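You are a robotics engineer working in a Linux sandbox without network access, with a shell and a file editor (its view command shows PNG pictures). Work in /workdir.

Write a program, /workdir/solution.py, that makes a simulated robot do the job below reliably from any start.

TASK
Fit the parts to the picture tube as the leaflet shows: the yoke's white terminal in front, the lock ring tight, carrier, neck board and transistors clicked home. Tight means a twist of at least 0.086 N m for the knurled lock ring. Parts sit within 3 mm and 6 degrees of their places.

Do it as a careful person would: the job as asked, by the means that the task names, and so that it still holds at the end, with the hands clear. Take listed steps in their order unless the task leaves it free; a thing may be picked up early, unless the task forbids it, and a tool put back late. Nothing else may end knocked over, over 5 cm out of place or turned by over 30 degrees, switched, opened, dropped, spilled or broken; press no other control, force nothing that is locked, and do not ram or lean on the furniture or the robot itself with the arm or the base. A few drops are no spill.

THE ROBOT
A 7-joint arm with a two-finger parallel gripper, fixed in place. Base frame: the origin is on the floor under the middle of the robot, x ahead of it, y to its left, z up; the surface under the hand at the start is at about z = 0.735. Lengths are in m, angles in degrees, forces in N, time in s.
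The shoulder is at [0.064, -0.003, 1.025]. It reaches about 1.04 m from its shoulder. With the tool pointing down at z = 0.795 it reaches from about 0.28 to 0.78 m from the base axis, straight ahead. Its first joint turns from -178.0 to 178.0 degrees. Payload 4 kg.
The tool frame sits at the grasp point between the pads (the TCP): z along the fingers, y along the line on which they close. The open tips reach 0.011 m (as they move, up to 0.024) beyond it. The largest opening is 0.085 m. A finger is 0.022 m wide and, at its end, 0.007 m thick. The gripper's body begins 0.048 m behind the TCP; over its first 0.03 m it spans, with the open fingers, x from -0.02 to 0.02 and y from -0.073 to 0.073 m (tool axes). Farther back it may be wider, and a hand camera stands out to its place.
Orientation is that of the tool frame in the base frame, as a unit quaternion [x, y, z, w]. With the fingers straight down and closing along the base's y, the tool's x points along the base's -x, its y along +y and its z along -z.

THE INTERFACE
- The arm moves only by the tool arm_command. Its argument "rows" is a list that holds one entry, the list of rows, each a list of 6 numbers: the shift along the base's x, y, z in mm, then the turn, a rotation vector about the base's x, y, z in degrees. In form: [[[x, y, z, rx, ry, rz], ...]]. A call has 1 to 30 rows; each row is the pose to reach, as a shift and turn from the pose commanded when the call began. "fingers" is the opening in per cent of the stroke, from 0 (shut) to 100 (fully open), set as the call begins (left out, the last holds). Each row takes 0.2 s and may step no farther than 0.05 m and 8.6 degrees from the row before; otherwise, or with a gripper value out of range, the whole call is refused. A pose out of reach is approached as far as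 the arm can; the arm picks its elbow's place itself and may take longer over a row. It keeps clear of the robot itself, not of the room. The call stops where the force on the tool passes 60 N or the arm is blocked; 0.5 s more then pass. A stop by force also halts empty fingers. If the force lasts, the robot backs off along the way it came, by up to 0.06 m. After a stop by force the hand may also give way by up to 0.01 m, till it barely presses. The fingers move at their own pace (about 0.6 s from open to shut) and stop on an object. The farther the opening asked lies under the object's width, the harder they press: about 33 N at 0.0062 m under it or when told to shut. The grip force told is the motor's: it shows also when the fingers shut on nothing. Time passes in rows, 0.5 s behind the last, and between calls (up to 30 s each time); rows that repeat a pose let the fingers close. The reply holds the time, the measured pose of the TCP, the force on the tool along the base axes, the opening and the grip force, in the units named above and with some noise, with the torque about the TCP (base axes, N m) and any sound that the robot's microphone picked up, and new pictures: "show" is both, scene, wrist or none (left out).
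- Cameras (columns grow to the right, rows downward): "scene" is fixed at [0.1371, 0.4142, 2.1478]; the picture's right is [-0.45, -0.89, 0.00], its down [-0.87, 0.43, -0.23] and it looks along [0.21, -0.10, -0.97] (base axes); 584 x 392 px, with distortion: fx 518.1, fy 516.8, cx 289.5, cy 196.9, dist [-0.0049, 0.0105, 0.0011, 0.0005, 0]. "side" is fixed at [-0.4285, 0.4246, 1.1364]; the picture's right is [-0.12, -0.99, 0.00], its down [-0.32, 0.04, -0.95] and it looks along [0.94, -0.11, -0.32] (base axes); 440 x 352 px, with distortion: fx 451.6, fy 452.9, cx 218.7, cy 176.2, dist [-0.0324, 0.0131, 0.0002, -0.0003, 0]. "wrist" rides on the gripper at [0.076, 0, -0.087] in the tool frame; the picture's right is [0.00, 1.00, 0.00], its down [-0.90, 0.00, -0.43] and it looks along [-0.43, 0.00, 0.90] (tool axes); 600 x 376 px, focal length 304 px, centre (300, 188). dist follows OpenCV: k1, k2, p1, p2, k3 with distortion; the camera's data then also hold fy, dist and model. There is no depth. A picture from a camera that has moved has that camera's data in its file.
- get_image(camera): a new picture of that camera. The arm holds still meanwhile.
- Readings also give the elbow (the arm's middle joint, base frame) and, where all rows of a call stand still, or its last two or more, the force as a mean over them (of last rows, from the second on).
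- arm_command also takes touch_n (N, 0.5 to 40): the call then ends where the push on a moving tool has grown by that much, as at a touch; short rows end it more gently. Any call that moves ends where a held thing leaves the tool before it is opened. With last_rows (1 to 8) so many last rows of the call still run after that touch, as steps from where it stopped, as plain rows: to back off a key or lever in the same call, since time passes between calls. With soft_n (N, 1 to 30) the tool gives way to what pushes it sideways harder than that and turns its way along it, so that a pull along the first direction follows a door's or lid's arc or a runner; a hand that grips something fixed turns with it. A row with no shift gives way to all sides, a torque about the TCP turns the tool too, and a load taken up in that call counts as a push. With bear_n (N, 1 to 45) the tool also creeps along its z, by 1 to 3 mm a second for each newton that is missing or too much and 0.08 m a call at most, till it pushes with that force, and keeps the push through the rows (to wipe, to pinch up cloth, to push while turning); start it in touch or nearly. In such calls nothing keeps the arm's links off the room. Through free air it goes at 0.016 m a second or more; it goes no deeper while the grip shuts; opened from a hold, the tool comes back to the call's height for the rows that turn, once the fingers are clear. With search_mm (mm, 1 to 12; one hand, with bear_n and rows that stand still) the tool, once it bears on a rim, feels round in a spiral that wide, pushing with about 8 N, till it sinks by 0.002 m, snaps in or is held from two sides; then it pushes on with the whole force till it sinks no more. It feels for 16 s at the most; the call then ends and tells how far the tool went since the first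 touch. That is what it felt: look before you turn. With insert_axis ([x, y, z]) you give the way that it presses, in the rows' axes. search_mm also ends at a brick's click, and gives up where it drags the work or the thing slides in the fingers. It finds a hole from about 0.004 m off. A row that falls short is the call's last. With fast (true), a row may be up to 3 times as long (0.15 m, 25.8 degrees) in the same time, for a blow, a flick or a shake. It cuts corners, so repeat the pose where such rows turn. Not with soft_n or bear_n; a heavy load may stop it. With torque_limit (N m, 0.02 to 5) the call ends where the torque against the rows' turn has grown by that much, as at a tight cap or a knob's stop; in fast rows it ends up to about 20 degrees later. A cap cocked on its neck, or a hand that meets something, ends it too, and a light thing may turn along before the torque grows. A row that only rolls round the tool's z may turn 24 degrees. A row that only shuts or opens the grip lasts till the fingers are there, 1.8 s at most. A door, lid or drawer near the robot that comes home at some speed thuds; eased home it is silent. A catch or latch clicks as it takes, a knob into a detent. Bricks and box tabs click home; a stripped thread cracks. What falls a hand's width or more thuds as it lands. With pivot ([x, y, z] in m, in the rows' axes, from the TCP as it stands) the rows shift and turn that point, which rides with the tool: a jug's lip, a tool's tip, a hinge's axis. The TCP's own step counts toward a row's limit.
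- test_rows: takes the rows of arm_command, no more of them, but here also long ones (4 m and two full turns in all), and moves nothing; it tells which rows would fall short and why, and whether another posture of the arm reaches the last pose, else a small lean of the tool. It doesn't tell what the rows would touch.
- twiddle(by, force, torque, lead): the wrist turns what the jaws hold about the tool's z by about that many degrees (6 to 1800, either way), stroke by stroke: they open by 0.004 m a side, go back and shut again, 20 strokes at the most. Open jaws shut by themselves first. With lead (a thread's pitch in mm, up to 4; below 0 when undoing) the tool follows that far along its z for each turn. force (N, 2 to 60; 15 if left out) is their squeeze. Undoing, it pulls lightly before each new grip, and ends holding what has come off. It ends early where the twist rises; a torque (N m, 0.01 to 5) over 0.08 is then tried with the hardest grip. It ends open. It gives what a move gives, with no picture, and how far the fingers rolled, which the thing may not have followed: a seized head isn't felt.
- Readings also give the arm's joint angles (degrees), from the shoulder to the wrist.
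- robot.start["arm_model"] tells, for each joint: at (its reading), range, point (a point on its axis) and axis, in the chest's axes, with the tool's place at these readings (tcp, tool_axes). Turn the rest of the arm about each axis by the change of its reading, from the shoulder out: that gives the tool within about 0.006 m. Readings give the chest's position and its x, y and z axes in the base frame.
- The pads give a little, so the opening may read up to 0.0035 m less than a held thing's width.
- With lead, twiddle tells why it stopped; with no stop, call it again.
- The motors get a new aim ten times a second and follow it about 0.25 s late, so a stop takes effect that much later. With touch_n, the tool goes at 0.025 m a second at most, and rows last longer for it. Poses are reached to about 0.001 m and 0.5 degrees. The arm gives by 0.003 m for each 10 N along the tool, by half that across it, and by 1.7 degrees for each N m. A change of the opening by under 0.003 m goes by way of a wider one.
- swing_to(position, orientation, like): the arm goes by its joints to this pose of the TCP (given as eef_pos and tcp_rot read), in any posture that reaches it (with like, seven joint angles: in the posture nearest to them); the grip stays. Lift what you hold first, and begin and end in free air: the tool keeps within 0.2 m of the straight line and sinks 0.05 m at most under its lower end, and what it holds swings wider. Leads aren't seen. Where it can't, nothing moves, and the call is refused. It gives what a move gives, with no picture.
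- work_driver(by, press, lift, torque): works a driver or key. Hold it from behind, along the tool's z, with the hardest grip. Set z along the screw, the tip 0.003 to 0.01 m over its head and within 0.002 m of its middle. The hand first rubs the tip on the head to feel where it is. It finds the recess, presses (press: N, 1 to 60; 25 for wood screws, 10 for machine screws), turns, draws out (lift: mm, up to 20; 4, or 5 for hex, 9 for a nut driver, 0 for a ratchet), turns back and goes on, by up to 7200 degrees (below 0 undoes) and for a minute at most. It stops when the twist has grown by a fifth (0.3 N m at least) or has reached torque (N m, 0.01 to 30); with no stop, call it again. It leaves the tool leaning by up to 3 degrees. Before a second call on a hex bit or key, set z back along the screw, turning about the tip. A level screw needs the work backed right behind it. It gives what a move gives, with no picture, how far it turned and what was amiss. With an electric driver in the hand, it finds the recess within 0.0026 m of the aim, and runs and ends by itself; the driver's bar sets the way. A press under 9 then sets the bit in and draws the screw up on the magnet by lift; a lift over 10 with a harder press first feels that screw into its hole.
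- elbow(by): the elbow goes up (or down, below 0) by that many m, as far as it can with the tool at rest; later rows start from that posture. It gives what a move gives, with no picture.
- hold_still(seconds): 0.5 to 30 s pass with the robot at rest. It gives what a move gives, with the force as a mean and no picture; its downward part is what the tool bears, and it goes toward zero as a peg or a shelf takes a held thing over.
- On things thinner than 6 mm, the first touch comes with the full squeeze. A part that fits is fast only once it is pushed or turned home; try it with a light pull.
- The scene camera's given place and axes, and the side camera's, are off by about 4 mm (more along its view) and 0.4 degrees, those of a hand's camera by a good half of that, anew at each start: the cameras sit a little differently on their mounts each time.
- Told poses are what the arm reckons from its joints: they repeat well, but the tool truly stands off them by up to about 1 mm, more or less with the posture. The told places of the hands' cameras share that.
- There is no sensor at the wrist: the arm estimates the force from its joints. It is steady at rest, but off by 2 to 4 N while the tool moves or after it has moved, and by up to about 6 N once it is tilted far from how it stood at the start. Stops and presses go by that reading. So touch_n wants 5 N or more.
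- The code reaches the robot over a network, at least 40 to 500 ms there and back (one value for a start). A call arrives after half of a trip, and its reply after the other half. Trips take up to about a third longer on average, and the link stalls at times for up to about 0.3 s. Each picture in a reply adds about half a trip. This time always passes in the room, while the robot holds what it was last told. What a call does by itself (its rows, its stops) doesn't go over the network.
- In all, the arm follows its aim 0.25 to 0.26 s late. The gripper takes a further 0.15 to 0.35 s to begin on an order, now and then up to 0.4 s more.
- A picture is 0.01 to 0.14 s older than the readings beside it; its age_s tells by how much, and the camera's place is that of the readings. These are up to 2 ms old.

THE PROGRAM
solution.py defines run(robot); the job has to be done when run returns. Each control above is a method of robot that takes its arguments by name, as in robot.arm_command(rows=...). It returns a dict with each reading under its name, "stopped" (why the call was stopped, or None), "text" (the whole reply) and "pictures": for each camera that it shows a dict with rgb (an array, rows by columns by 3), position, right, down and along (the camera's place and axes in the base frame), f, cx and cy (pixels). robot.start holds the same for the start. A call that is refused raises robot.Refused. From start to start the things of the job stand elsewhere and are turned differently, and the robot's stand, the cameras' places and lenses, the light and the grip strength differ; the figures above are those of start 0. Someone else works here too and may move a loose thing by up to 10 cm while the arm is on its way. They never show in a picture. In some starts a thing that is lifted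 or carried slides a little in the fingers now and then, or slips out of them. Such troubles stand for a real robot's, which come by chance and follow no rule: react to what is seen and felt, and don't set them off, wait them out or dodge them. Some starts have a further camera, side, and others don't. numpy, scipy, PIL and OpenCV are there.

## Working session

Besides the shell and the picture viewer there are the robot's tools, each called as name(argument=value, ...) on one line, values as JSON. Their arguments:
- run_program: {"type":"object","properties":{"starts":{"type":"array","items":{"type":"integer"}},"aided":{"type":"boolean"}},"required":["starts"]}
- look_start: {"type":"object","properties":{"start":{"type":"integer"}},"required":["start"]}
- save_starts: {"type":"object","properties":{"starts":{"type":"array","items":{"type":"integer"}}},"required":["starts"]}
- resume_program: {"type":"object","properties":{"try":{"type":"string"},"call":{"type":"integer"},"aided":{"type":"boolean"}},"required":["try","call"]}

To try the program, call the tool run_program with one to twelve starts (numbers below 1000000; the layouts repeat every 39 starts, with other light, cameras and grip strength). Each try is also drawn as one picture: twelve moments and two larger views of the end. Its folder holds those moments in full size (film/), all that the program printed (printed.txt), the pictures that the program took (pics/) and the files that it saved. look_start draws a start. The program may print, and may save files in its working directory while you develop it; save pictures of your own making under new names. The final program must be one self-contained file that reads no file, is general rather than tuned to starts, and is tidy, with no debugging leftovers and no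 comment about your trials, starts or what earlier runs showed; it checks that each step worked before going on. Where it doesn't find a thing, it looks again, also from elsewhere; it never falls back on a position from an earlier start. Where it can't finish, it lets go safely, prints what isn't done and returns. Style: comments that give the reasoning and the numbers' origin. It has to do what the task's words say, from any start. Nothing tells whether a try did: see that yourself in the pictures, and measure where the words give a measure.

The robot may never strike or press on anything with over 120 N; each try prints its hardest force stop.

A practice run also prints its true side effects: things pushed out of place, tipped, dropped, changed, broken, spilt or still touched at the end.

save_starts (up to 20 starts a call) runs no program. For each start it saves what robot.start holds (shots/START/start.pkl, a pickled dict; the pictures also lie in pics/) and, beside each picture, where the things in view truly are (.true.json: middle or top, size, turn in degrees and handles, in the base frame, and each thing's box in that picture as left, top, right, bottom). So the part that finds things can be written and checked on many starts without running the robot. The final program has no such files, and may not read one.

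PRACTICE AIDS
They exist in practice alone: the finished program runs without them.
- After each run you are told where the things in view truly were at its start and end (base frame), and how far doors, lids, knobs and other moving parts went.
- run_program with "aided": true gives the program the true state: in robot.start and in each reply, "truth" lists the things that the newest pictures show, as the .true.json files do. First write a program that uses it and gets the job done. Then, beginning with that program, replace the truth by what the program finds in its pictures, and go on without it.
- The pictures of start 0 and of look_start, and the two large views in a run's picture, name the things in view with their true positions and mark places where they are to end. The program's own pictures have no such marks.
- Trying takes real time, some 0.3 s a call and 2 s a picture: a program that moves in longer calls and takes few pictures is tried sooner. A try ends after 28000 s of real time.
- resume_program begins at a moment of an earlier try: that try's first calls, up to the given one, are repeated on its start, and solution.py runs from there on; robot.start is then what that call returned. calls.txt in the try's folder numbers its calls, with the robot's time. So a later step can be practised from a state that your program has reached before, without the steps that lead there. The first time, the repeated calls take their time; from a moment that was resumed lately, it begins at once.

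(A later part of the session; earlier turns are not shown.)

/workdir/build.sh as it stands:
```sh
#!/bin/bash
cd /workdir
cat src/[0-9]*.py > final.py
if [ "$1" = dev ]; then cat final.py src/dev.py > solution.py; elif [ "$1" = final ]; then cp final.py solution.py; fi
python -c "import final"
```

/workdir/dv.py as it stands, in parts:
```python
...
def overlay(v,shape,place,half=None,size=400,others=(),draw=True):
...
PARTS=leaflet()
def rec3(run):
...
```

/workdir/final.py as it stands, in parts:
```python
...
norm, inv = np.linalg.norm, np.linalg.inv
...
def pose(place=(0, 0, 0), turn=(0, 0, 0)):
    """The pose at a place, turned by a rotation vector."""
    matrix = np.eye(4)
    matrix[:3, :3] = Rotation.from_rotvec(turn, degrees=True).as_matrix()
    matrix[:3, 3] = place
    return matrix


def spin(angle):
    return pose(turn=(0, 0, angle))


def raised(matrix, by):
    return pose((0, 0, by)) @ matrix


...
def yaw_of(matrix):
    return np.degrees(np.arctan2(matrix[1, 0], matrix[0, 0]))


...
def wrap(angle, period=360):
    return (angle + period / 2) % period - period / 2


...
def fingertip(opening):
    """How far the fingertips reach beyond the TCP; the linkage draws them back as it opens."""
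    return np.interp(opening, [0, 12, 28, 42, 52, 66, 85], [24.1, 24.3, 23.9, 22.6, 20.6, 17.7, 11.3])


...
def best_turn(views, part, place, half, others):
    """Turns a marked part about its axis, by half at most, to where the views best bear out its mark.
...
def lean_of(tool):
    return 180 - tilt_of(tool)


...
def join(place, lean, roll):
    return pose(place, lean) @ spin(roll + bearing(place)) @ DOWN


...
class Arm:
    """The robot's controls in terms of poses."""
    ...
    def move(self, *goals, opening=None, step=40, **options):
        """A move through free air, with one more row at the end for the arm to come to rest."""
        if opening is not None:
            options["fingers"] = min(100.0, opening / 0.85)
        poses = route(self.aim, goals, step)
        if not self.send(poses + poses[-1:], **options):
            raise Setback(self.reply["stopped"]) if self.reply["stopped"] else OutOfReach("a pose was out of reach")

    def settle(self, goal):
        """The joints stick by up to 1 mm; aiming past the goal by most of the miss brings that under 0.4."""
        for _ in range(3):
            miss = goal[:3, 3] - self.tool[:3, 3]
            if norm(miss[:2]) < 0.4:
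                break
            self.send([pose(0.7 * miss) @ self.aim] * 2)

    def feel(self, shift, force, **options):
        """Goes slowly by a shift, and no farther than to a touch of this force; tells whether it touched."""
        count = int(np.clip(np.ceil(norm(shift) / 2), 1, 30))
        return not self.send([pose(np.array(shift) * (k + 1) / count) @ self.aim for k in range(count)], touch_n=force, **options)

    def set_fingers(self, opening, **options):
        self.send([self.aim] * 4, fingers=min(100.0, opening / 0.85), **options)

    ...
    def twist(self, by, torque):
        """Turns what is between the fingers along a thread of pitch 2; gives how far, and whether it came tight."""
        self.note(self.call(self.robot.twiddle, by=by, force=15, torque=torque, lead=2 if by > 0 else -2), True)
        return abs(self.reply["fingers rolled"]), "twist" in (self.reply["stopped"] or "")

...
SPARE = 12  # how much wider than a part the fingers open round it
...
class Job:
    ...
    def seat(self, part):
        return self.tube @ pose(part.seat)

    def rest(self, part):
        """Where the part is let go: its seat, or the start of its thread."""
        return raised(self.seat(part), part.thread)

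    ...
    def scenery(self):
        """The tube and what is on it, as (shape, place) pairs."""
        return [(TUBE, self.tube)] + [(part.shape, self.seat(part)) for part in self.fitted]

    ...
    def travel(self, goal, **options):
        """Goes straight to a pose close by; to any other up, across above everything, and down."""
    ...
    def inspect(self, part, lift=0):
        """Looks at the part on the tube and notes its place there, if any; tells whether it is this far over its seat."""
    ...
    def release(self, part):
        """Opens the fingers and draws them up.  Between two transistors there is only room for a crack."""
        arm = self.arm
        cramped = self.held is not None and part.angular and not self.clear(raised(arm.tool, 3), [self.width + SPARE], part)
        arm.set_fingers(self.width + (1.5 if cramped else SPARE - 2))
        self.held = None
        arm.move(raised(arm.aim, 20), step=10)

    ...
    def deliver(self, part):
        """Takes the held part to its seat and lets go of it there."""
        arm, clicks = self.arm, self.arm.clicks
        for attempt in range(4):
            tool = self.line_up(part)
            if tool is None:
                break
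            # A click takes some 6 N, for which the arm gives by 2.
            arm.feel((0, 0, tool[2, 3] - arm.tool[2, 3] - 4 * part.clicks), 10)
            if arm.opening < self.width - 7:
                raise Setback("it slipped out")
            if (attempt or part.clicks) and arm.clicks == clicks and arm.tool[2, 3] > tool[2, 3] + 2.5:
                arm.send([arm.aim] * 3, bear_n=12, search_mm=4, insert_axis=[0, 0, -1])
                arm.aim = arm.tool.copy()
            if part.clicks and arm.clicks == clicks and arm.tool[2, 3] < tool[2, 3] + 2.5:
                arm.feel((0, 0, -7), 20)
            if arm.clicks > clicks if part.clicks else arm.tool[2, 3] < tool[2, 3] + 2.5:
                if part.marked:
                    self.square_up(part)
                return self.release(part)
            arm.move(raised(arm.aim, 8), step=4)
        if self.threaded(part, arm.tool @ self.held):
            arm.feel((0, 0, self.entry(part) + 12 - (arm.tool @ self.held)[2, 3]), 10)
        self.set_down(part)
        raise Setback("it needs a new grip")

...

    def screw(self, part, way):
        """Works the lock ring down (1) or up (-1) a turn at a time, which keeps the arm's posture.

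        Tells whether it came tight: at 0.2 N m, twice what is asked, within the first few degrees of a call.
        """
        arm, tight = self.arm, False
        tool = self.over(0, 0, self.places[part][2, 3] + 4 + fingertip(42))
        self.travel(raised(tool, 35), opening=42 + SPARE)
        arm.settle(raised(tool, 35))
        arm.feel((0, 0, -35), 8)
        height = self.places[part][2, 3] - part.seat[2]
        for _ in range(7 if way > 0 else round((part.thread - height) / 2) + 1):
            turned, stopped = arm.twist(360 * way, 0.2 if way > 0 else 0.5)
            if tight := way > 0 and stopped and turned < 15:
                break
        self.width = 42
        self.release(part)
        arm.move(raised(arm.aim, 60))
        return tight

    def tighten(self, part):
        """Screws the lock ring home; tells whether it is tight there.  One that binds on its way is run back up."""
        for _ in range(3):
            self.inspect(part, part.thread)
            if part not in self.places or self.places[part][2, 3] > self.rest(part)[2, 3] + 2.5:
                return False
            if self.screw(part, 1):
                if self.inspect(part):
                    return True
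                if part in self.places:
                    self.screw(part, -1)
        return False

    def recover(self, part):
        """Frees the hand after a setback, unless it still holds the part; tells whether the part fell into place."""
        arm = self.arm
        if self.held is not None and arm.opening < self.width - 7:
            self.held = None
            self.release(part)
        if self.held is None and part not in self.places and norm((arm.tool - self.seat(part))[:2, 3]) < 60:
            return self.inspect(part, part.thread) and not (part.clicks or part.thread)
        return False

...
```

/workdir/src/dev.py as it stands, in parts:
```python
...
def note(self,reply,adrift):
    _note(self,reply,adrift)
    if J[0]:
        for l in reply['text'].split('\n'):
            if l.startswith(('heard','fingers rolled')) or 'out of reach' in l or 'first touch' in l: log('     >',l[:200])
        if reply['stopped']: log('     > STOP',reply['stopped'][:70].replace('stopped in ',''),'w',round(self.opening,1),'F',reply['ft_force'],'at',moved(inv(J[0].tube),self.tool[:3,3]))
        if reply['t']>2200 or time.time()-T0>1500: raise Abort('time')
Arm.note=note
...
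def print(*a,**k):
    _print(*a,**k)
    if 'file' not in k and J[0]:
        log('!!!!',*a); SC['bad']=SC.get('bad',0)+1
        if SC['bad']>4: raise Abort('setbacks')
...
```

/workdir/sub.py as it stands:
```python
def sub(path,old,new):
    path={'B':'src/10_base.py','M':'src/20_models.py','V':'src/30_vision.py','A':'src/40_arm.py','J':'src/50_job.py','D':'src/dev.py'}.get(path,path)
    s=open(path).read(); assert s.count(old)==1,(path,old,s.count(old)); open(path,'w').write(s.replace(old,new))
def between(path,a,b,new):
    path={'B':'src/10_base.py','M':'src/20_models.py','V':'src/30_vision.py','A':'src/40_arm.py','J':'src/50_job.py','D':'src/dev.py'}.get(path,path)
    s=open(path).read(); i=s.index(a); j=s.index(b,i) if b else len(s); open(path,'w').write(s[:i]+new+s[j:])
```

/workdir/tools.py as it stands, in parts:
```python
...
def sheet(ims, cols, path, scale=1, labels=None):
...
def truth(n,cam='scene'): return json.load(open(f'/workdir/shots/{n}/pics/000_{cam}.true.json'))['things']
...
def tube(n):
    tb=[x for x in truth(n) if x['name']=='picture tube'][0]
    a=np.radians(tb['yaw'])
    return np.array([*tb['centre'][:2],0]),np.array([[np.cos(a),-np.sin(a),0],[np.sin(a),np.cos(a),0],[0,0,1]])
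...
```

View /workdir/tmp/a.png

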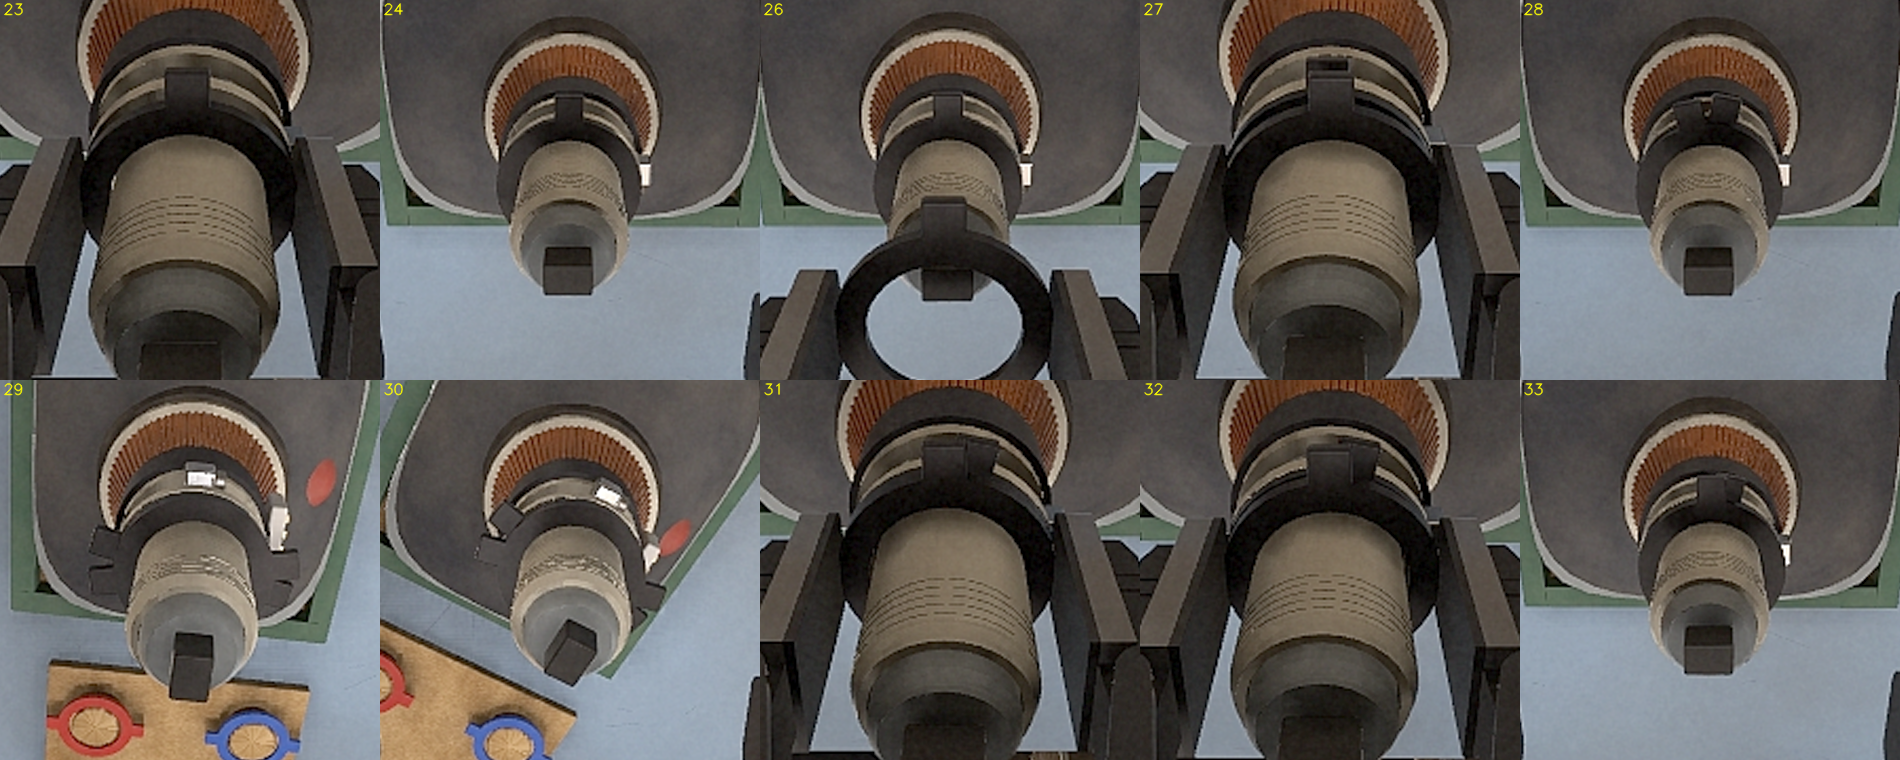

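```bash
cd /workdir; for d in runs/02[46]_start*; do echo $d $(grep -A0 "twist at\|shut on nothing" $d/log.txt | sed 's/.* w /w /; s/F.*at//' | tr -s ' ' | tr '\n' ';') $(awk '/== .* transistor/{t=1} t&&/release at \[/{print $0}' $d/log.txt | sed 's/.*release at//; s/y.*//' | tr -s ' '| tr '\n' ' '); done
cat > solution.py <<'EOF'
import numpy as np
def run(robot):
    r=robot.start
    def show(tag,r): print(tag,np.round(np.array(r['eef_pos'])*1000,1),'w',r['width'],'F',r['ft_force'],'J',np.round(r['joint angles']),r.get('fingers rolled'),r['stopped'])
    show('start',r)
    for k in range(3):
        r=robot.twiddle(by=360,force=15,torque=0.2,lead=2); show(k,r)
    print(r['text'])
EOF
```

```text
runs/024_start43 w 22.4 [ 0.1 0.1 960.6];--;w 34.7 [ 0.1 -0.1 961. ]; [ 0.2 0.5 -0.5] [ 0.5 0.1 -0.5] [0.3 0.4 1. ]
runs/024_start45 w 62.0 [ -0.1 -2.3 951.7]; [ 0. 0.6 -0.1] [-0.5 0.1 -0.6] [ 250.1 -52.5 -203. ] [ 230.1 -52.6 -203.5] [ 229.8 -52.3 -202.7] [ 210. -52. -203.6]
runs/024_start49 w 60.1 [ -0.2 1.3 950. ];
runs/024_start58 w 62.4 [ 0.9 -0.8 948.9]; [-0.5 0.4 -0.5] [-0.2 0.1 -0.3] [ 0.3 -0.1 0.4]
runs/024_start62 w 60.4 [ 1.4 -1.3 949.7]; [-0.2 0.1 -0.2] [ 0.2 -0.1 -0.5] [ 0.5 -0.1 -0.2]
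runs/024_start67 w 60.5 [ -1.2 -0.5 950.6]; [ 0. 0.3 -0.4] [-0.4 0.1 -0.9] [ 0.3 -0. -0.2]
runs/024_start74 w 60.3 [ -1.1 0.6 951. ]; [-0. 0.1 -0.4] [ 0.1 0.1 -0.4] [ 0.5 -0.1 -0.4]
runs/024_start75 w 60.0 [ -0.1 1.2 949.8]; [-0.3 -0.2 -0.5] [ 0.1 -0.3 0.3] [ 0.2 -0.1 -0.5]
runs/026_start45 w 62.0 [ -0.2 -1.9 950.3]; [-0.2 -0.2 -0.5] [-0.4 0. -0.5] [-0. -0.4 -0.4]
runs/026_start49 w 60.1 [ -0.1 2.2 951. ]; [-0.4 0.4 -0.1] [-0.1 -0. -0.6] [ 0.1 -0.4 -0.7]
runs/026_start84 w 61.6 [ 0.1 -1. 950.7]; [-0.2 0.5 -0.1] [-0.5 0.2 -1.1] [ 0.4 0.4 -0.4]
runs/026_start88 w 61.2 [ -0.1 1.6 950. ]; [ 0.3 -0.2 -0.4] [-0.1 -0. 1.3] [-0. -0.1 0.1]
runs/026_start90 w 60.1 [ -0.6 -0.7 950. ]; [-0.5 -0. -0.2] [-0.1 -0.3 -0.4] [-0.3 -0.1 -0. ]
runs/026_start95 w 22.1 [ 0.2 3. 959.4];--;w 34.7 [ 0.1 3.3 959.9];
```

resume_program(try="026_start95", call=222, aided=true)

```text
start 95: the program ran to its end; ended at 757 s after 3 calls; force stops 0; side effects: none; picture: runs/027_start95/film.png
truly, at the start (base frame, m): picture tube middle [0.523, 0.395, 0.848], turned -44.0 degrees; deflection yoke middle [0.6, 0.209, 0.769], turned -79.0 degrees; yoke clamp middle [0.705, 0.343, 0.751], turned 99.0 degrees; black magnet ring middle [0.326, 0.637, 0.765], turned -44.0 degrees; black magnet ring middle [0.313, 0.524, 0.765], turned -44.0 degrees; white spacer ring middle [0.213, 0.621, 0.765], turned -44.0 degrees; red magnet ring middle [0.426, 0.539, 0.765], turned -44.0 degrees; red magnet ring middle [0.263, 0.572, 0.765], turned -44.0 degrees; white spacer ring middle [0.376, 0.588, 0.765], turned -44.0 degrees; blue magnet ring middle [0.363, 0.475, 0.765], turned -44.0 degrees; blue magnet ring middle [0.276, 0.686, 0.765], turned -44.0 degrees; ring carrier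 middle [0.673, 0.165, 0.767], turned -44.0 degrees; knurled lock ring middle [0.747, 0.24, 0.751], turned -44.0 degrees; neck board middle [0.823, 0.168, 0.757], turned 85.0 degrees; red gun transistor middle [0.762, 0.118, 0.765], turned -44.0 degrees; green gun transistor middle [0.709, 0.063, 0.765], turned -44.0 degrees
truly, at the end (base frame, m): picture tube middle [0.523, 0.395, 0.848], turned -44.0 degrees; deflection yoke middle [0.523, 0.395, 0.861], turned -45.0 degrees; yoke clamp middle [0.527, 0.393, 0.889], turned -45.0 degrees; black magnet ring middle [0.524, 0.396, 0.9], turned -44.0 degrees; black magnet ring middle [0.524, 0.396, 0.903], turned -44.0 degrees; white spacer ring middle [0.523, 0.395, 0.905], turned 46.0 degrees; red magnet ring middle [0.523, 0.395, 0.911], turned -45.0 degrees; red magnet ring middle [0.523, 0.395, 0.908], turned -45.0 degrees; white spacer ring middle [0.523, 0.395, 0.914], turned -45.0 degrees; blue magnet ring middle [0.523, 0.396, 0.92], turned -44.0 degrees; blue magnet ring middle [0.524, 0.395, 0.917], turned -44.0 degrees; ring carrier middle [0.523, 0.395, 0.915], turned 46.0 degrees; knurled lock ring middle [0.523, 0.395, 0.93], turned 139.0 degrees; neck board middle [0.823, 0.168, 0.757], turned 85.0 degrees; red gun transistor middle [0.762, 0.118, 0.765], turned -44.0 degrees; green gun transistor middle [0.709, 0.063, 0.765], turned -44.0 degrees
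start [522.  393.6 954.4] w 0.0536 F [1.2, -3.5, -0.8] J [ 47.  45.  15.  56. -11.  80.  11.] None None
0 [523.5 394.5 954.3] w 0.0616 F [1.0, -2.0, -0.5] J [  56.   48.   37.   56.  -26.   83. -160.] 360.0 None
1 [524.2 395.5 960.1] w 0.0221 F [0.6, -2.7, 1.2] J [38. 45. -5. 55.  4. 79.  3.] 180.0 the grip shut on nothing
2 [524.1 395.5 960. ] w 0.0347 F [1.3, -1.5, -1.6] J [38. 44. -5. 56.  4. 78.  3.] 1.0 the twist at the wrist rose to the torque asked for
t: 757.2
eef_pos: [0.5241, 0.3955, 0.96]
tcp_rot: [0.922, 0.387, 0.013, -0.002]
ft_force: [1.3, -1.5, -1.6]
mean force: [0.92, -0.9, -0.87]
ft_torque: [0.28, 0.25, 0.02]
width: 0.0347
finger_force: 0.0
joint angles: [38.2, 44.3, -5.3, 56.3, 4.1, 78.1, 2.9]
elbow: [0.2939, 0.1772, 1.326]
chest position: [0.0, 0.0001, 1.0248]
chest axes: [[1.0, 0.0, 0.0], [0.0, 1.0, 0.0], [0.0, 0.0, 1.0]]
fingers rolled: 1.0
strokes: 2
stopped: the twist at the wrist rose to the torque asked for
```

```bash
cd /workdir; cat > tmp/exp.py <<'EOF'

def run(robot):
    arm=Arm(robot); base=arm.tool.copy()
    def show(tag):
        r=arm.reply; print(tag,r['t'],np.round((arm.tool-base)[:3,3],1),'lean',round(lean_of(arm.tool),1),'w',r['width'],'F',r['ft_force'],'J',np.round(r['joint angles']),r.get('fingers rolled'),r.get('strokes'),r['stopped'])
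    show('start')
    start=join(base[:3,3],(0,0,0),90); down=0
    for k in range(9):
        goal=raised(start,-down); arm.move(goal); arm.settle(goal); show(' at')
        t,s=arm.twist(180,0.2); down+=t/180; show(k)
        if s and t<15: break
EOF
cat final.py tmp/exp.py > solution.py
```

```text
(no output)
```

resume_program(try="026_start95", call=222, aided=true)

```text
start 95: the program ran to its end; ended at 829 s after 37 calls; force stops 0; side effects: none; picture: runs/028_start95/film.png
truly, at the start (base frame, m): picture tube middle [0.523, 0.395, 0.848], turned -44.0 degrees; deflection yoke middle [0.6, 0.209, 0.769], turned -79.0 degrees; yoke clamp middle [0.705, 0.343, 0.751], turned 99.0 degrees; black magnet ring middle [0.326, 0.637, 0.765], turned -44.0 degrees; black magnet ring middle [0.313, 0.524, 0.765], turned -44.0 degrees; white spacer ring middle [0.213, 0.621, 0.765], turned -44.0 degrees; red magnet ring middle [0.426, 0.539, 0.765], turned -44.0 degrees; red magnet ring middle [0.263, 0.572, 0.765], turned -44.0 degrees; white spacer ring middle [0.376, 0.588, 0.765], turned -44.0 degrees; blue magnet ring middle [0.363, 0.475, 0.765], turned -44.0 degrees; blue magnet ring middle [0.276, 0.686, 0.765], turned -44.0 degrees; ring carrier middle [0.673, 0.165, 0.767], turned -44.0 degrees; knurled lock ring middle [0.747, 0.24, 0.751], turned -44.0 degrees; neck board middle [0.823, 0.168, 0.757], turned 85.0 degrees; red gun transistor middle [0.762, 0.118, 0.765], turned -44.0 degrees; green gun transistor middle [0.709, 0.063, 0.765], turned -44.0 degrees
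truly, at the end (base frame, m): picture tube middle [0.523, 0.395, 0.848], turned -44.0 degrees; deflection yoke middle [0.523, 0.395, 0.861], turned -45.0 degrees; yoke clamp middle [0.526, 0.393, 0.889], turned -45.0 degrees; black magnet ring middle [0.523, 0.396, 0.9], turned -44.0 degrees; black magnet ring middle [0.523, 0.396, 0.903], turned -44.0 degrees; white spacer ring middle [0.523, 0.395, 0.906], turned 46.0 degrees; red magnet ring middle [0.523, 0.395, 0.912], turned -45.0 degrees; red magnet ring middle [0.523, 0.395, 0.909], turned -45.0 degrees; white spacer ring middle [0.523, 0.395, 0.915], turned -45.0 degrees; blue magnet ring middle [0.523, 0.395, 0.921], turned -45.0 degrees; blue magnet ring middle [0.524, 0.395, 0.918], turned -44.0 degrees; ring carrier middle [0.523, 0.395, 0.915], turned 46.0 degrees; knurled lock ring middle [0.523, 0.395, 0.927], turned -54.0 degrees; neck board middle [0.823, 0.168, 0.757], turned 85.0 degrees; red gun transistor middle [0.762, 0.118, 0.765], turned -44.0 degrees; green gun transistor middle [0.709, 0.063, 0.765], turned -44.0 degrees
start 690.8 [0. 0. 0.] lean 0.3 w 0.0536 F [1.2, -3.5, -0.8] J [ 47.  45.  15.  56. -11.  80.  11.] None None None
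 at 697.9 [-0.1  0.3  0.2] lean 0.4 w 0.0536 F [0.5, -2.4, -0.1] J [38. 45. -4. 55.  2. 80. 89.] None None None
0 707.3 [2.2 0.5 0. ] lean 0.4 w 0.0611 F [1.5, -1.5, 1.2] J [ 49.  46.  21.  55. -15.  81. -81.] 180.0 2 None
 at 717.3 [-0.2 -0.3 -1.5] lean 0.2 w 0.0611 F [0.6, -1.4, 0.1] J [ 32.  47. -19.  55.  14.  80.  82.] None None None
1 726.7 [ 1.7  1.3 -1.7] lean 0.2 w 0.0608 F [1.1, -3.1, -0.8] J [ 47.  46.  15.  55. -11.  80. -84.] 180.0 2 None
 at 737.7 [ 0.6  0.4 -1.5] lean 0.3 w 0.0608 F [1.7, -1.6, -2.1] J [ 30.  48. -24.  54.  18.  81.  80.] None None None
2 747.1 [ 1.5  0.9 -1.6] lean 0.1 w 0.0608 F [1.3, -4.8, -1.4] J [ 46.  46.  14.  56. -10.  80. -84.] 180.0 2 None
 at 756.0 [-0.2 -0.3 -3.2] lean 0.1 w 0.0608 F [1.6, -1.6, -2.1] J [ 30.  47. -25.  56.  19.  80.  79.] None None None
3 765.4 [ 1.6  1.1 -3.4] lean 0.4 w 0.0608 F [-1.1, -2.5, -1.5] J [ 46.  46.  14.  55. -10.  80. -84.] 180.0 2 None
 at 776.4 [-0.5 -0.6 -4.2] lean 0.1 w 0.0608 F [1.0, -2.9, -1.0] J [ 30.  48. -26.  56.  19.  80.  80.] None None None
4 785.9 [ 1.2  1.2 -4.3] lean 0.5 w 0.0605 F [1.9, -1.9, -0.8] J [ 46.  46.  13.  55. -10.  80. -84.] 180.0 2 None
 at 795.9 [-0.3 -0.2 -4.8] lean 0.3 w 0.0605 F [0.4, -0.6, 1.2] J [ 30.  48. -26.  56.  19.  80.  79.] None None None
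5 805.6 [ 1.6  0.5 -5.2] lean 0.2 w 0.06 F [0.5, -1.3, 1.0] J [ 46.  46.  13.  56. -10.  80. -84.] 180.0 2 None
 at 816.6 [ 0.  -0.4 -5.1] lean 0.2 w 0.06 F [1.2, -3.5, -0.7] J [ 30.  48. -26.  56.  20.  80.  79.] None None None
6 828.8 [ 1.8  0.5 -5.3] lean 0.2 w 0.06 F [1.2, -2.9, -0.1] J [ 30.  48. -25.  55.  19.  80.  76.] 2.0 2 the twist at the wrist rose to the torque asked for
```

```bash
cd /workdir; cat > tmp/e.py <<'EOF'
from sub import *
between('J','    def screw(self, part, way):','    def recover(','''    def screw(self, part, way):
        """Works the lock ring down (1) or up (-1); tells whether it came tight at the end of its thread.

        Tight is 0.2 N m, twice what is asked, in the first degrees of a stroke.  The hand drifts off the ring in
        a long twiddle, so for each half turn (1 mm of thread) it is set back to where joint 7 has room for one.
        """
        arm, height, self.width = self.arm, self.places[part][2, 3] - part.seat[2], 42
        seated = join(self.seat(part)[:3, 3] + [0, 0, 4 + fingertip(self.width)], (0, 0, 0), 90 * way)
        self.travel(raised(seated, height + 35), opening=self.width + SPARE)
        arm.settle(raised(seated, height + 35))
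        arm.feel((0, 0, -35), 8)
        for _ in range(12):
            tool = raised(seated, np.clip(height, 0, part.thread))
            arm.move(tool)
            arm.settle(tool)
            turned, stopped = arm.twist(180 * way, 0.2 if way > 0 else 0.5)
            height -= way * turned / 180
            # A stroke ends with the fingers open round the ring, unless they missed it or it has come off.
            on_ring, fast = arm.opening > self.width + 6, stopped and turned < 15
            if fast or not on_ring or height > part.thread + 0.5:
                break
        self.release(part)
        arm.move(raised(arm.aim, 60))
        return on_ring and fast and height < 1.5

    def tighten(self, part):
        """Screws the lock ring home; tells whether it is tight there.  If not, it is run back up for a new start."""
        for _ in range(3):
            self.inspect(part, part.thread)
            if part not in self.places or self.places[part][2, 3] > self.rest(part)[2, 3] + 2.5:
                return False
            tight = self.screw(part, 1)
            if self.inspect(part) and tight:
                return True
            if part in self.places:
                self.screw(part, -1)
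        return False

''')
sub('J','''            if part.clicks and arm.clicks == clicks and arm.tool[2, 3] < tool[2, 3] + 2.5:
                arm.feel((0, 0, -7), 20)
''','''            if part.clicks and arm.clicks == clicks and arm.tool[2, 3] < tool[2, 3] + 2.5:
                arm.feel((0, 0, -7), 20)
            if arm.clicks > clicks and arm.aim[2, 3] > tool[2, 3] - 3:  # the click can stop the push 2 short of home
                arm.feel((0, 0, tool[2, 3] - arm.aim[2, 3] - 4), 15)
''')
sub('D','time.time()-T0>1500','time.time()-T0>3500')
EOF
python tmp/e.py; ./build.sh; grep -n "" runs/026_start45/calls.txt | awk '$2>268 && $2<287'
cat > tmp/exp.py <<'EOF'

def run(robot):
    arm=Arm(robot); base=arm.tool.copy()   # ring foot is 4.4 above its seat, tips 3.5 under its foot
    def yaws(): return [(t['centre'][2],t['yaw']) for t in sorted([t for t in arm.reply['truth'] if 'black magnet' in t['name'] and t['centre'][2]>0.85],key=lambda t:t['centre'][2])]
    grip=raised(base,-4.4+3.5+0.9)
    def turn(a): return pose(base[:3,3])@spin(a)@pose(-base[:3,3])
    arm.set_fingers(52,look=True); print('first',yaws())
    rng=np.random.default_rng(0)
    for k in range(60):
        y=[wrap(a+45,180) for _,a in yaws()]
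        if abs(y[0])>2:
            arm.move(raised(grip,-3)); arm.set_fingers(0); arm.move(turn(-y[0])@raised(grip,-3)); arm.set_fingers(52,look=True); print('  mended',yaws())
            y=[wrap(a+45,180) for _,a in yaws()]
        h=[4.4,12,8][k%3]
        arm.move(grip); arm.set_fingers(0); arm.move(raised(grip,h),turn(y[0]-y[1])@raised(grip,h),step=4); b=None
        arm.set_fingers(52,look=True); print(h,[round(wrap(a+45,180)) for _,a in yaws()],[z for z,_ in yaws()][1],end='; ')
EOF
cat final.py tmp/exp.py > solution.py
```

```text
85:85 269.5 s arm_command
86:86 271.0 s arm_command
87:87 272.0 s arm_command
88:88 273.0 s arm_command
89:89 274.0 s arm_command
90:90 280.5 s arm_command
91:91 281.3 s arm_command
92:92 283.6 s arm_command
93:93 285.0 s arm_command
94:94 286.2 s arm_command
```

resume_program(try="026_start45", call=91, aided=true)

```text
start 45: the program ran to its end; ended at 688 s after 257 calls; force stops 0; side effects: none; picture: runs/029_start45/film.png
truly, at the start (base frame, m): picture tube middle [0.443, 0.345, 0.848], turned -45.0 degrees; deflection yoke middle [0.518, 0.157, 0.769], turned -80.0 degrees; yoke clamp middle [0.724, 0.262, 0.749], turned 166.0 degrees; black magnet ring middle [0.249, 0.588, 0.765], turned -45.0 degrees; black magnet ring middle [0.235, 0.475, 0.765], turned -45.0 degrees; white spacer ring middle [0.136, 0.574, 0.765], turned -45.0 degrees; red magnet ring middle [0.348, 0.489, 0.765], turned -45.0 degrees; red magnet ring middle [0.185, 0.525, 0.765], turned -45.0 degrees; white spacer ring middle [0.298, 0.539, 0.765], turned -45.0 degrees; blue magnet ring middle [0.284, 0.426, 0.765], turned -45.0 degrees; blue magnet ring middle [0.199, 0.638, 0.765], turned -45.0 degrees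; ring carrier middle [0.59, 0.113, 0.767], turned -45.0 degrees; knurled lock ring middle [0.665, 0.187, 0.751], turned -45.0 degrees; neck board middle [0.755, 0.112, 0.757], turned 121.0 degrees; red gun transistor middle [0.679, 0.064, 0.765], turned -45.0 degrees; green gun transistor middle [0.625, 0.01, 0.765], turned -45.0 degrees
truly, at the end (base frame, m): picture tube middle [0.443, 0.345, 0.848], turned -45.0 degrees; deflection yoke middle [0.443, 0.345, 0.861], turned -45.0 degrees; yoke clamp middle [0.446, 0.342, 0.889], turned -43.0 degrees; black magnet ring middle [0.443, 0.344, 0.9], turned -45.0 degrees; black magnet ring middle [0.443, 0.344, 0.903], turned -45.0 degrees; white spacer ring middle [0.136, 0.574, 0.765], turned -45.0 degrees; red magnet ring middle [0.348, 0.489, 0.765], turned -45.0 degrees; red magnet ring middle [0.185, 0.525, 0.765], turned -45.0 degrees; white spacer ring middle [0.298, 0.539, 0.765], turned -45.0 degrees; blue magnet ring middle [0.284, 0.426, 0.765], turned -45.0 degrees; blue magnet ring middle [0.199, 0.638, 0.765], turned -45.0 degrees; ring carrier middle [0.443, 0.345, 0.915], turned 45.0 degrees; knurled lock ring middle [0.665, 0.187, 0.751], turned -45.0 degrees; neck board middle [0.755, 0.112, 0.757], turned 121.0 degrees; red gun transistor middle [0.679, 0.064, 0.765], turned -45.0 degrees; green gun transistor middle [0.625, 0.01, 0.765], turned -45.0 degrees
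first [(0.9, -45.0), (0.903, -45.0)]
4.4 [0, 0] 0.903; 12 [0, 0] 0.903; 8 [0, 0] 0.903; 4.4 [-1, -1] 0.903; 12 [-1, -1] 0.903; 8 [-1, -1] 0.903; 4.4 [-1, -1] 0.903; 12 [-2, -2] 0.903; 8 [-2, -2] 0.903; 4.4 [-3, -3] 0.903;   mended [(0.9, -45.0), (0.903, -45.0)]
12 [0, 0] 0.903; 8 [0, 0] 0.903; 4.4 [0, 0] 0.903; 12 [0, 0] 0.903; 8 [0, 0] 0.903; 4.4 [0, 0] 0.903; 12 [0, 0] 0.903; 8 [0, 0] 0.903; 4.4 [0, 0] 0.903; 12 [1, 0] 0.903; 8 [2, 3] 0.903; 4.4 [2, 2] 0.903; 12 [2, 2] 0.903; 8 [2, 2] 0.903; 4.4 [3, 3] 0.903;   mended [(0.9, -45.0), (0.903, -45.0)]
12 [0, 0] 0.903; 8 [0, 0] 0.903; 4.4 [0, 0] 0.903; 12 [0, 0] 0.903; 8 [-1, -1] 0.903; 4.4 [-1, -1] 0.903; 12 [-1, -1] 0.903; 8 [-1, -1] 0.903; 4.4 [-1, -1] 0.903; 12 [-1, -1] 0.903; 8 [-1, -1] 0.903; 4.4 [-1, -1] 0.903; 12 [-2, -2] 0.903; 8 [-2, -2] 0.903; 4.4 [-2, -2] 0.903; 12 [-2, -2] 0.903; 8 [-3, -3] 0.903;   mended [(0.9, -45.0), (0.903, -45.0)]
4.4 [0, 0] 0.903; 12 [0, 0] 0.903; 8 [0, 0] 0.903; 4.4 [1, 1] 0.903; 12 [1, 1] 0.903; 8 [1, 1] 0.903; 4.4 [1, 1] 0.903; 12 [2, 2] 0.903; 8 [2, 2] 0.903; 4.4 [2, 2] 0.903; 12 [3, 3] 0.903;   mended [(0.9, -45.0), (0.903, -45.0)]
8 [0, 0] 0.903; 4.4 [0, 0] 0.903; 12 [0, 0] 0.903; 8 [0, 0] 0.903; 4.4 [0, 0] 0.903; 12 [0, 0] 0.903; 8 [0, 0] 0.903;
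```

```bash
cd /workdir; cat > t33.py <<'EOF'
from dv import *
import sys
for run in sys.argv[1:]:
    V=rec3(run); out=[]
    for k,v in enumerate(V):
        if v.tag in('inspect','another_view') and v.n in (4,7,10) :
            low=PARTS[v.n-1]; T=sorted([t for t in v.truth if low.name in t['name'] and t['centre'][2]>0.85],key=lambda t:t['centre'][2])
            ys=[round(wrap(t['yaw']-v.truth[0]['yaw'],180)) for t in T] if v.truth and 'tube' in v.truth[0]['name'] else None
            up=v.tube@pose(v.part.seat)@spin(ys[1] if ys and len(ys)>1 else 0)
            seat=v.tube@pose(low.seat)
            p,lead=best_turn([v],low,seat,30,v.scenery[:-1]+[(v.part.shape,up)])
            out.append(f"{k}:{yaw_of(inv(seat)@p):.0f}({lead:.1f}){ys}")
    print(run,*out)
EOF
python t33.py $(cd runs; ls -d 024_* 026_*)
```

```text
024_start43 31:0(2.9)[0, 0] 32:0(10.4)[0, 0] 47:1(3.8)[0, 0] 58:0(3.8)[0, 0]
024_start45 29:-0(4.7)[0, 0] 40:-0(4.3)[0, 0] 51:2(4.0)[1, 0]
024_start49 30:-0(3.3)[0, 0] 43:-0(3.5)[-1, 0] 54:-0(4.3)[0, 0]
024_start58 34:-3(3.0)[-1, -1] 48:-1(3.3)[2, 0] 59:-1(3.6)[-1, 0]
024_start62 37:-0(2.5)[0, 0] 58:0(5.6)[1, 1] 70:-0(4.1)[-1, 0]
024_start67 31:2(5.6)[0, 3] 32:-1(8.9)[0, 3] 46:-0(3.3)[0, 0] 57:0(4.2)[0, 0]
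024_start74 27:0(4.7)[0, -1] 28:0(9.3)[0, -1] 40:-0(3.9)[0, 0] 53:-0(4.0)[0, 0]
024_start75 30:-1(4.3)[0, -1] 31:-1(8.3)[0, -1] 44:-1(5.7)[1, -1] 55:-0(3.8)[-1, 0]
026_start45 28:-28(0.7)[-11, 13] 29:-9(4.6)[-11, 13] 30:-7(3.0)[-11, 13] 33:0(2.4)[-12, 1] 44:0(2.6)[0, 0] 55:0(4.6)[0, 0]
026_start49 30:-2(2.5)[0, 0] 41:0(3.3)[0, 0] 52:-4(4.9)[-1, -1]
026_start84 35:0(4.0)[0, 0] 36:-1(10.3)[0, 0] 47:1(3.9)[0, 0] 58:-1(5.5)[0, -1]
026_start88 29:1(5.2)[0, 1] 40:0(3.2)[0, 0] 51:0(4.2)[0, 0]
026_start90 26:-0(3.9)[0, 0] 37:1(3.8)[0, 0] 49:-0(4.0)[0, 0]
026_start95 39:-1(2.4)[0, 0] 40:-1(10.6)[0, 0] 51:-1(4.8)[-1, -1] 62:0(7.4)[0, -1]
```

```bash
cd /workdir; cat > tmp/d.py <<'EOF'
from dv import *
V=rec3('026_start45'); v=V[30]; low=PARTS[3]; seat=v.tube@pose(low.seat); up=v.tube@pose(v.part.seat)@spin(13)
for ks in ((28,29,30),(29,30),(29,),(28,29)):
    p,lead=best_turn([V[k] for k in ks],low,seat,30,v.scenery[:-1]+[(v.part.shape,up)]); print(ks,yaw_of(inv(seat)@p),lead)
ims=[]
for k in (28,29,30):
    ims.append(overlay(V[k],low.shape,seat@spin(-11),half=75,size=600,others=v.scenery[:-1]+[(v.part.shape,up)]))
sheet(ims,3,'tmp/a.png')
EOF
python tmp/d.py
```

```text
(28, 29, 30) -8.999999999999993 8.969451390463346
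(29, 30) -8.999999999999993 7.263658493239219
(29,) -8.999999999999993 4.568406971433182
(28, 29) -9.999999999999998 6.277439320095175
```

View /workdir/tmp/a.png

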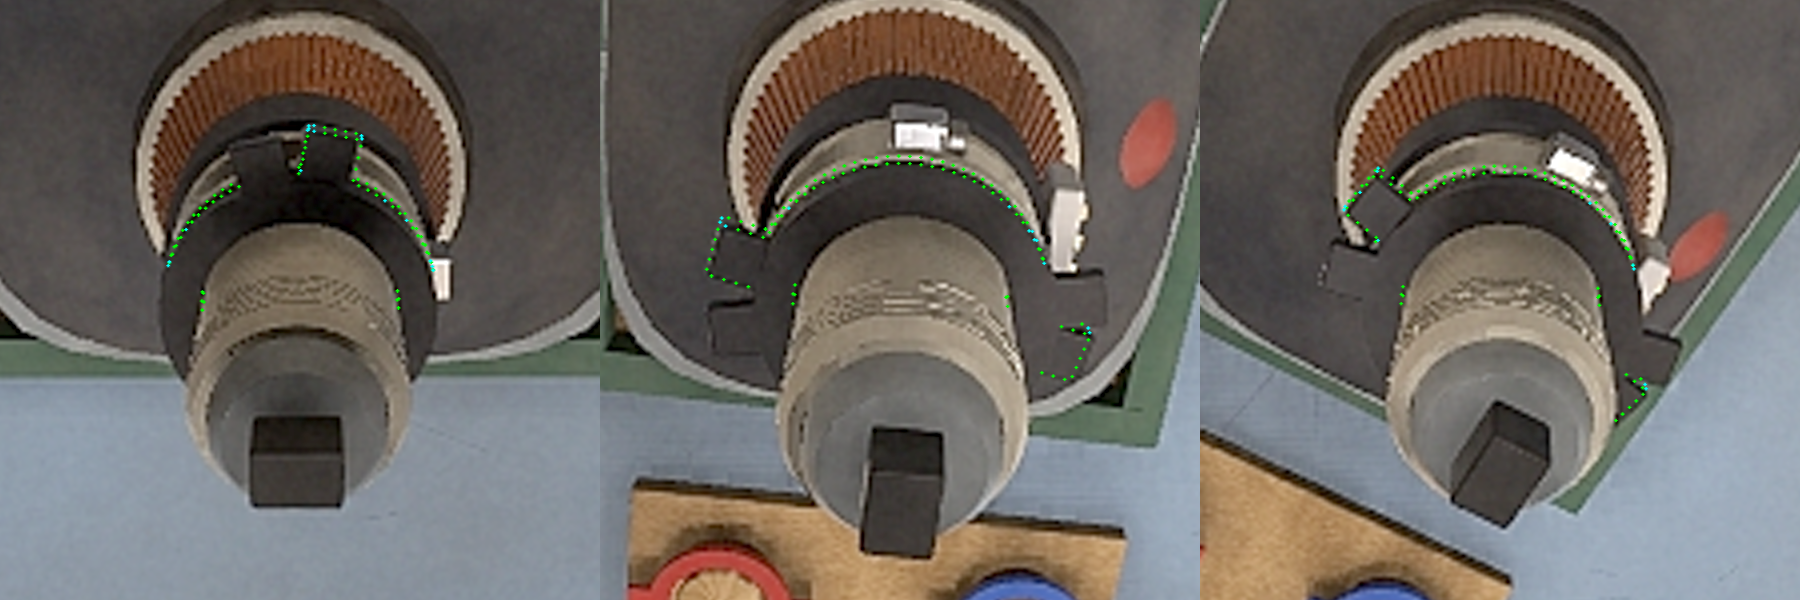

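```bash
cd /workdir; sed -n '/== clamp/,/== carrier/p' runs/026_start45/log.txt | cut -c1-200; sed -n '/== clamp/,/== carrier/p' runs/026_start84/log.txt | cut -c1-200
```

```text
 102.0 == clamp
 102.0   plan c99 w34 lean 15 roll 2 inpart [10.6  4.7 26.8] y-156.0 t37.0 0.6s
 109.7   locate#12 1 10 [260.  139.7 742.2] y-144.7 t28.4 0.61 [0.32, 0.58, 0.7, 0.69, 0.71, 0.22] ERR[-0.5 -2.1 11.2] y4.3 truetilt 32
 117.5   locate#13 2 6 [259.  139.1 742.1] y-146.9 t31.6 0.65 [0.18, 0.69, 0.7, 0.64, 0.7, 0.15] ERR[-1.4 -2.7 11.1] y2.1 truetilt 32
 117.5     turn 2 0 lead 11.6
 117.5   plan c93 w34 lean 10 roll 9 inpart [ 7.5  5.4 26.8] y-144.0 t37.0 0.8s
 137.8   fetched w 32.3 J [28 66 10 44 -2 63  7]
 146.6      > out of reach, approached as far as the arm can: row 7 (row 7: joint 6 at its end (1 is at the shoulder); short by 0.007 m and 4.0 degrees)
 149.0      > out of reach, approached as far as the arm can: row 2 (row 2: joint 6 at its end (1 is at the shoulder); short by 0.007 m and 4.0 degrees)
 149.0 !!!! clamp: a pose was out of reach
 150.4     turn 1 -3 lead 5.6
 150.4   in_hand#14 True change [-1.1  1.2 -3. ] y-3.1 t4.3 [0.34, 0.56] ERR[-0.4  0.1  1.3] y-0.9 truetilt 1
 152.2     turn 1 0 lead 5.4
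 152.2   in_hand#15 True change [0.3 0.2 0. ] y0.0 t0.7 [0.61, 0.63] ERR[-0.9  0.4  2.8] y-0.8 truetilt 5
 161.1   in_hand#16 True change [-0.3 -0.1  0.2] y-0.0 t0.2 [0.57, 0.56] ERR[-1.1  0.2  3.4] y-0.8 truetilt 5
 161.1   release at [-0.5  0.1  2.4] y0.2 t0.5 F [1.0, -0.4, 5.7]
 175.7     turn 1 2 lead 3.4
 175.7   inspect#17 True [0. 0. 0.] y2.0 t0.0 [0.6, 0.61] ERR[-0.6  0.1  0. ] y0.0 truetilt 0
 175.7 == carrier
 105.6 == clamp
 105.6   plan c100 w34 lean 16 roll 1 inpart [10.6  4.7 26.8] y-156.0 t37.0 0.6s
 113.6   locate#12 1 10 [260.1 138.4 743.1] y-147.9 t30.6 0.6 [0.33, 0.51, 0.65, 0.64, 0.7, 0.21] ERR[-0.3 -3.4 12.1] y1.1 truetilt 32
 121.7   locate#13 2 6 [260.2 138.7 744.7] y-149.1 t32.0 0.57 [0.21, 0.62, 0.62, 0.56, 0.62, 0.16] ERR[-0.2 -3.2 13.7] y-0.1 truetilt 32
 121.7     turn 2 0 lead 9.6
 121.7   plan c93 w34 lean 12 roll 8 inpart [ 7.5  5.4 26.8] y-144.0 t37.0 0.8s
 141.0   fetched w 32.4 J [29 66 11 44 -1 64  4]
 150.0      > out of reach, approached as far as the arm can: row 7 (row 7: joint 6 at its end (1 is at the shoulder); short by 0.006 m and 3.0 degrees)
 153.4   swing J [ 16  54 -51  32   9 118 120]
 154.9     turn 1 0 lead 4.8
 154.9   in_hand#14 True change [-0.6  0.6 -0.3] y-0.5 t9.4 [0.2, 0.3] ERR[-0.1 -0.2  2.2] y-0.6 truetilt 1
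 156.7     turn 1 0 lead 5.0
 156.7   in_hand#15 True change [-0.1  0.1 -0. ] y0.0 t0.0 [0.23, 0.23] ERR[-0.2 -0.1  5.8] y-0.8 truetilt 10
 171.1   in_hand#16 False change [0. 0. 0.] y-0.0 t0.0 [0.17, 0.21] ERR[-0.2  0.3  3.3] y-0.7 truetilt 6
 188.2     turn 1 1 lead 7.2
 188.2   in_hand#17 True change [ 1.9 -0.9  0.5] y1.0 t0.2 [0.54, 0.61] ERR[-0.4  0.2  3.8] y0.8 truetilt 6
 197.1      > STOP row 26: the force on the tool changed by as much as was ask w 32.4 F [-0.8, 1.0, -0.2] at [ 157.5 -141.6  776.2]
 197.1   release at [ 159.1 -135.9 -134.9] y-150.0 t0.4 F [-0.8, 1.0, -0.2]
 200.7   set down [ 159.1 -135.9  746. ] y-150.0 t0.4
 200.7 !!!! clamp: it needs a new grip
 200.7   plan c3 w34 lean 0 roll -34 inpart [-0.   0.  24.8] y180.0 t0.0 0.1s
 206.3   locate#18 1 10 [ 159.3 -136.   746.1] y-150.0 t0.0 0.72 [0.72, 0.72] ERR[-0.8 -0.6  0.1] y0.0 truetilt 0
 206.3     turn 1 0 lead 7.0
 206.3   plan c0 w34 lean 0 roll -34 inpart [-0.  -0.  24.8] y180.0 t0.0 0.1s
 218.1   fetched w 32.4 J [ 11  37 -10 110  11  34 -43]
 226.3     turn 1 0 lead 6.0
 226.3   in_hand#19 True change [-1.2  0.9 -0.1] y-0.0 t0.4 [0.59, 0.59] ERR[-0.1  0.2 -0.1] y0.7 truetilt 0
 238.8   in_hand#20 True change [ 0.3 -0.   0. ] y-0.0 t0.5 [0.48, 0.42] ERR[-0.8 -0.6  0.5] y0.7 truetilt 0
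 238.8   release at [-0.2 -0.6  0.5] y-0.3 t0.5 F [0.0, -1.1, -1.7]
 251.5     turn 1 0 lead 2.8
 251.5   inspect#21 True [ 0. -0.  0.] y-0.0 t0.0 [0.6, 0.61] ERR[-0.6 -0.1  0. ] y1.0 truetilt 0
 251.5 == carrier
```

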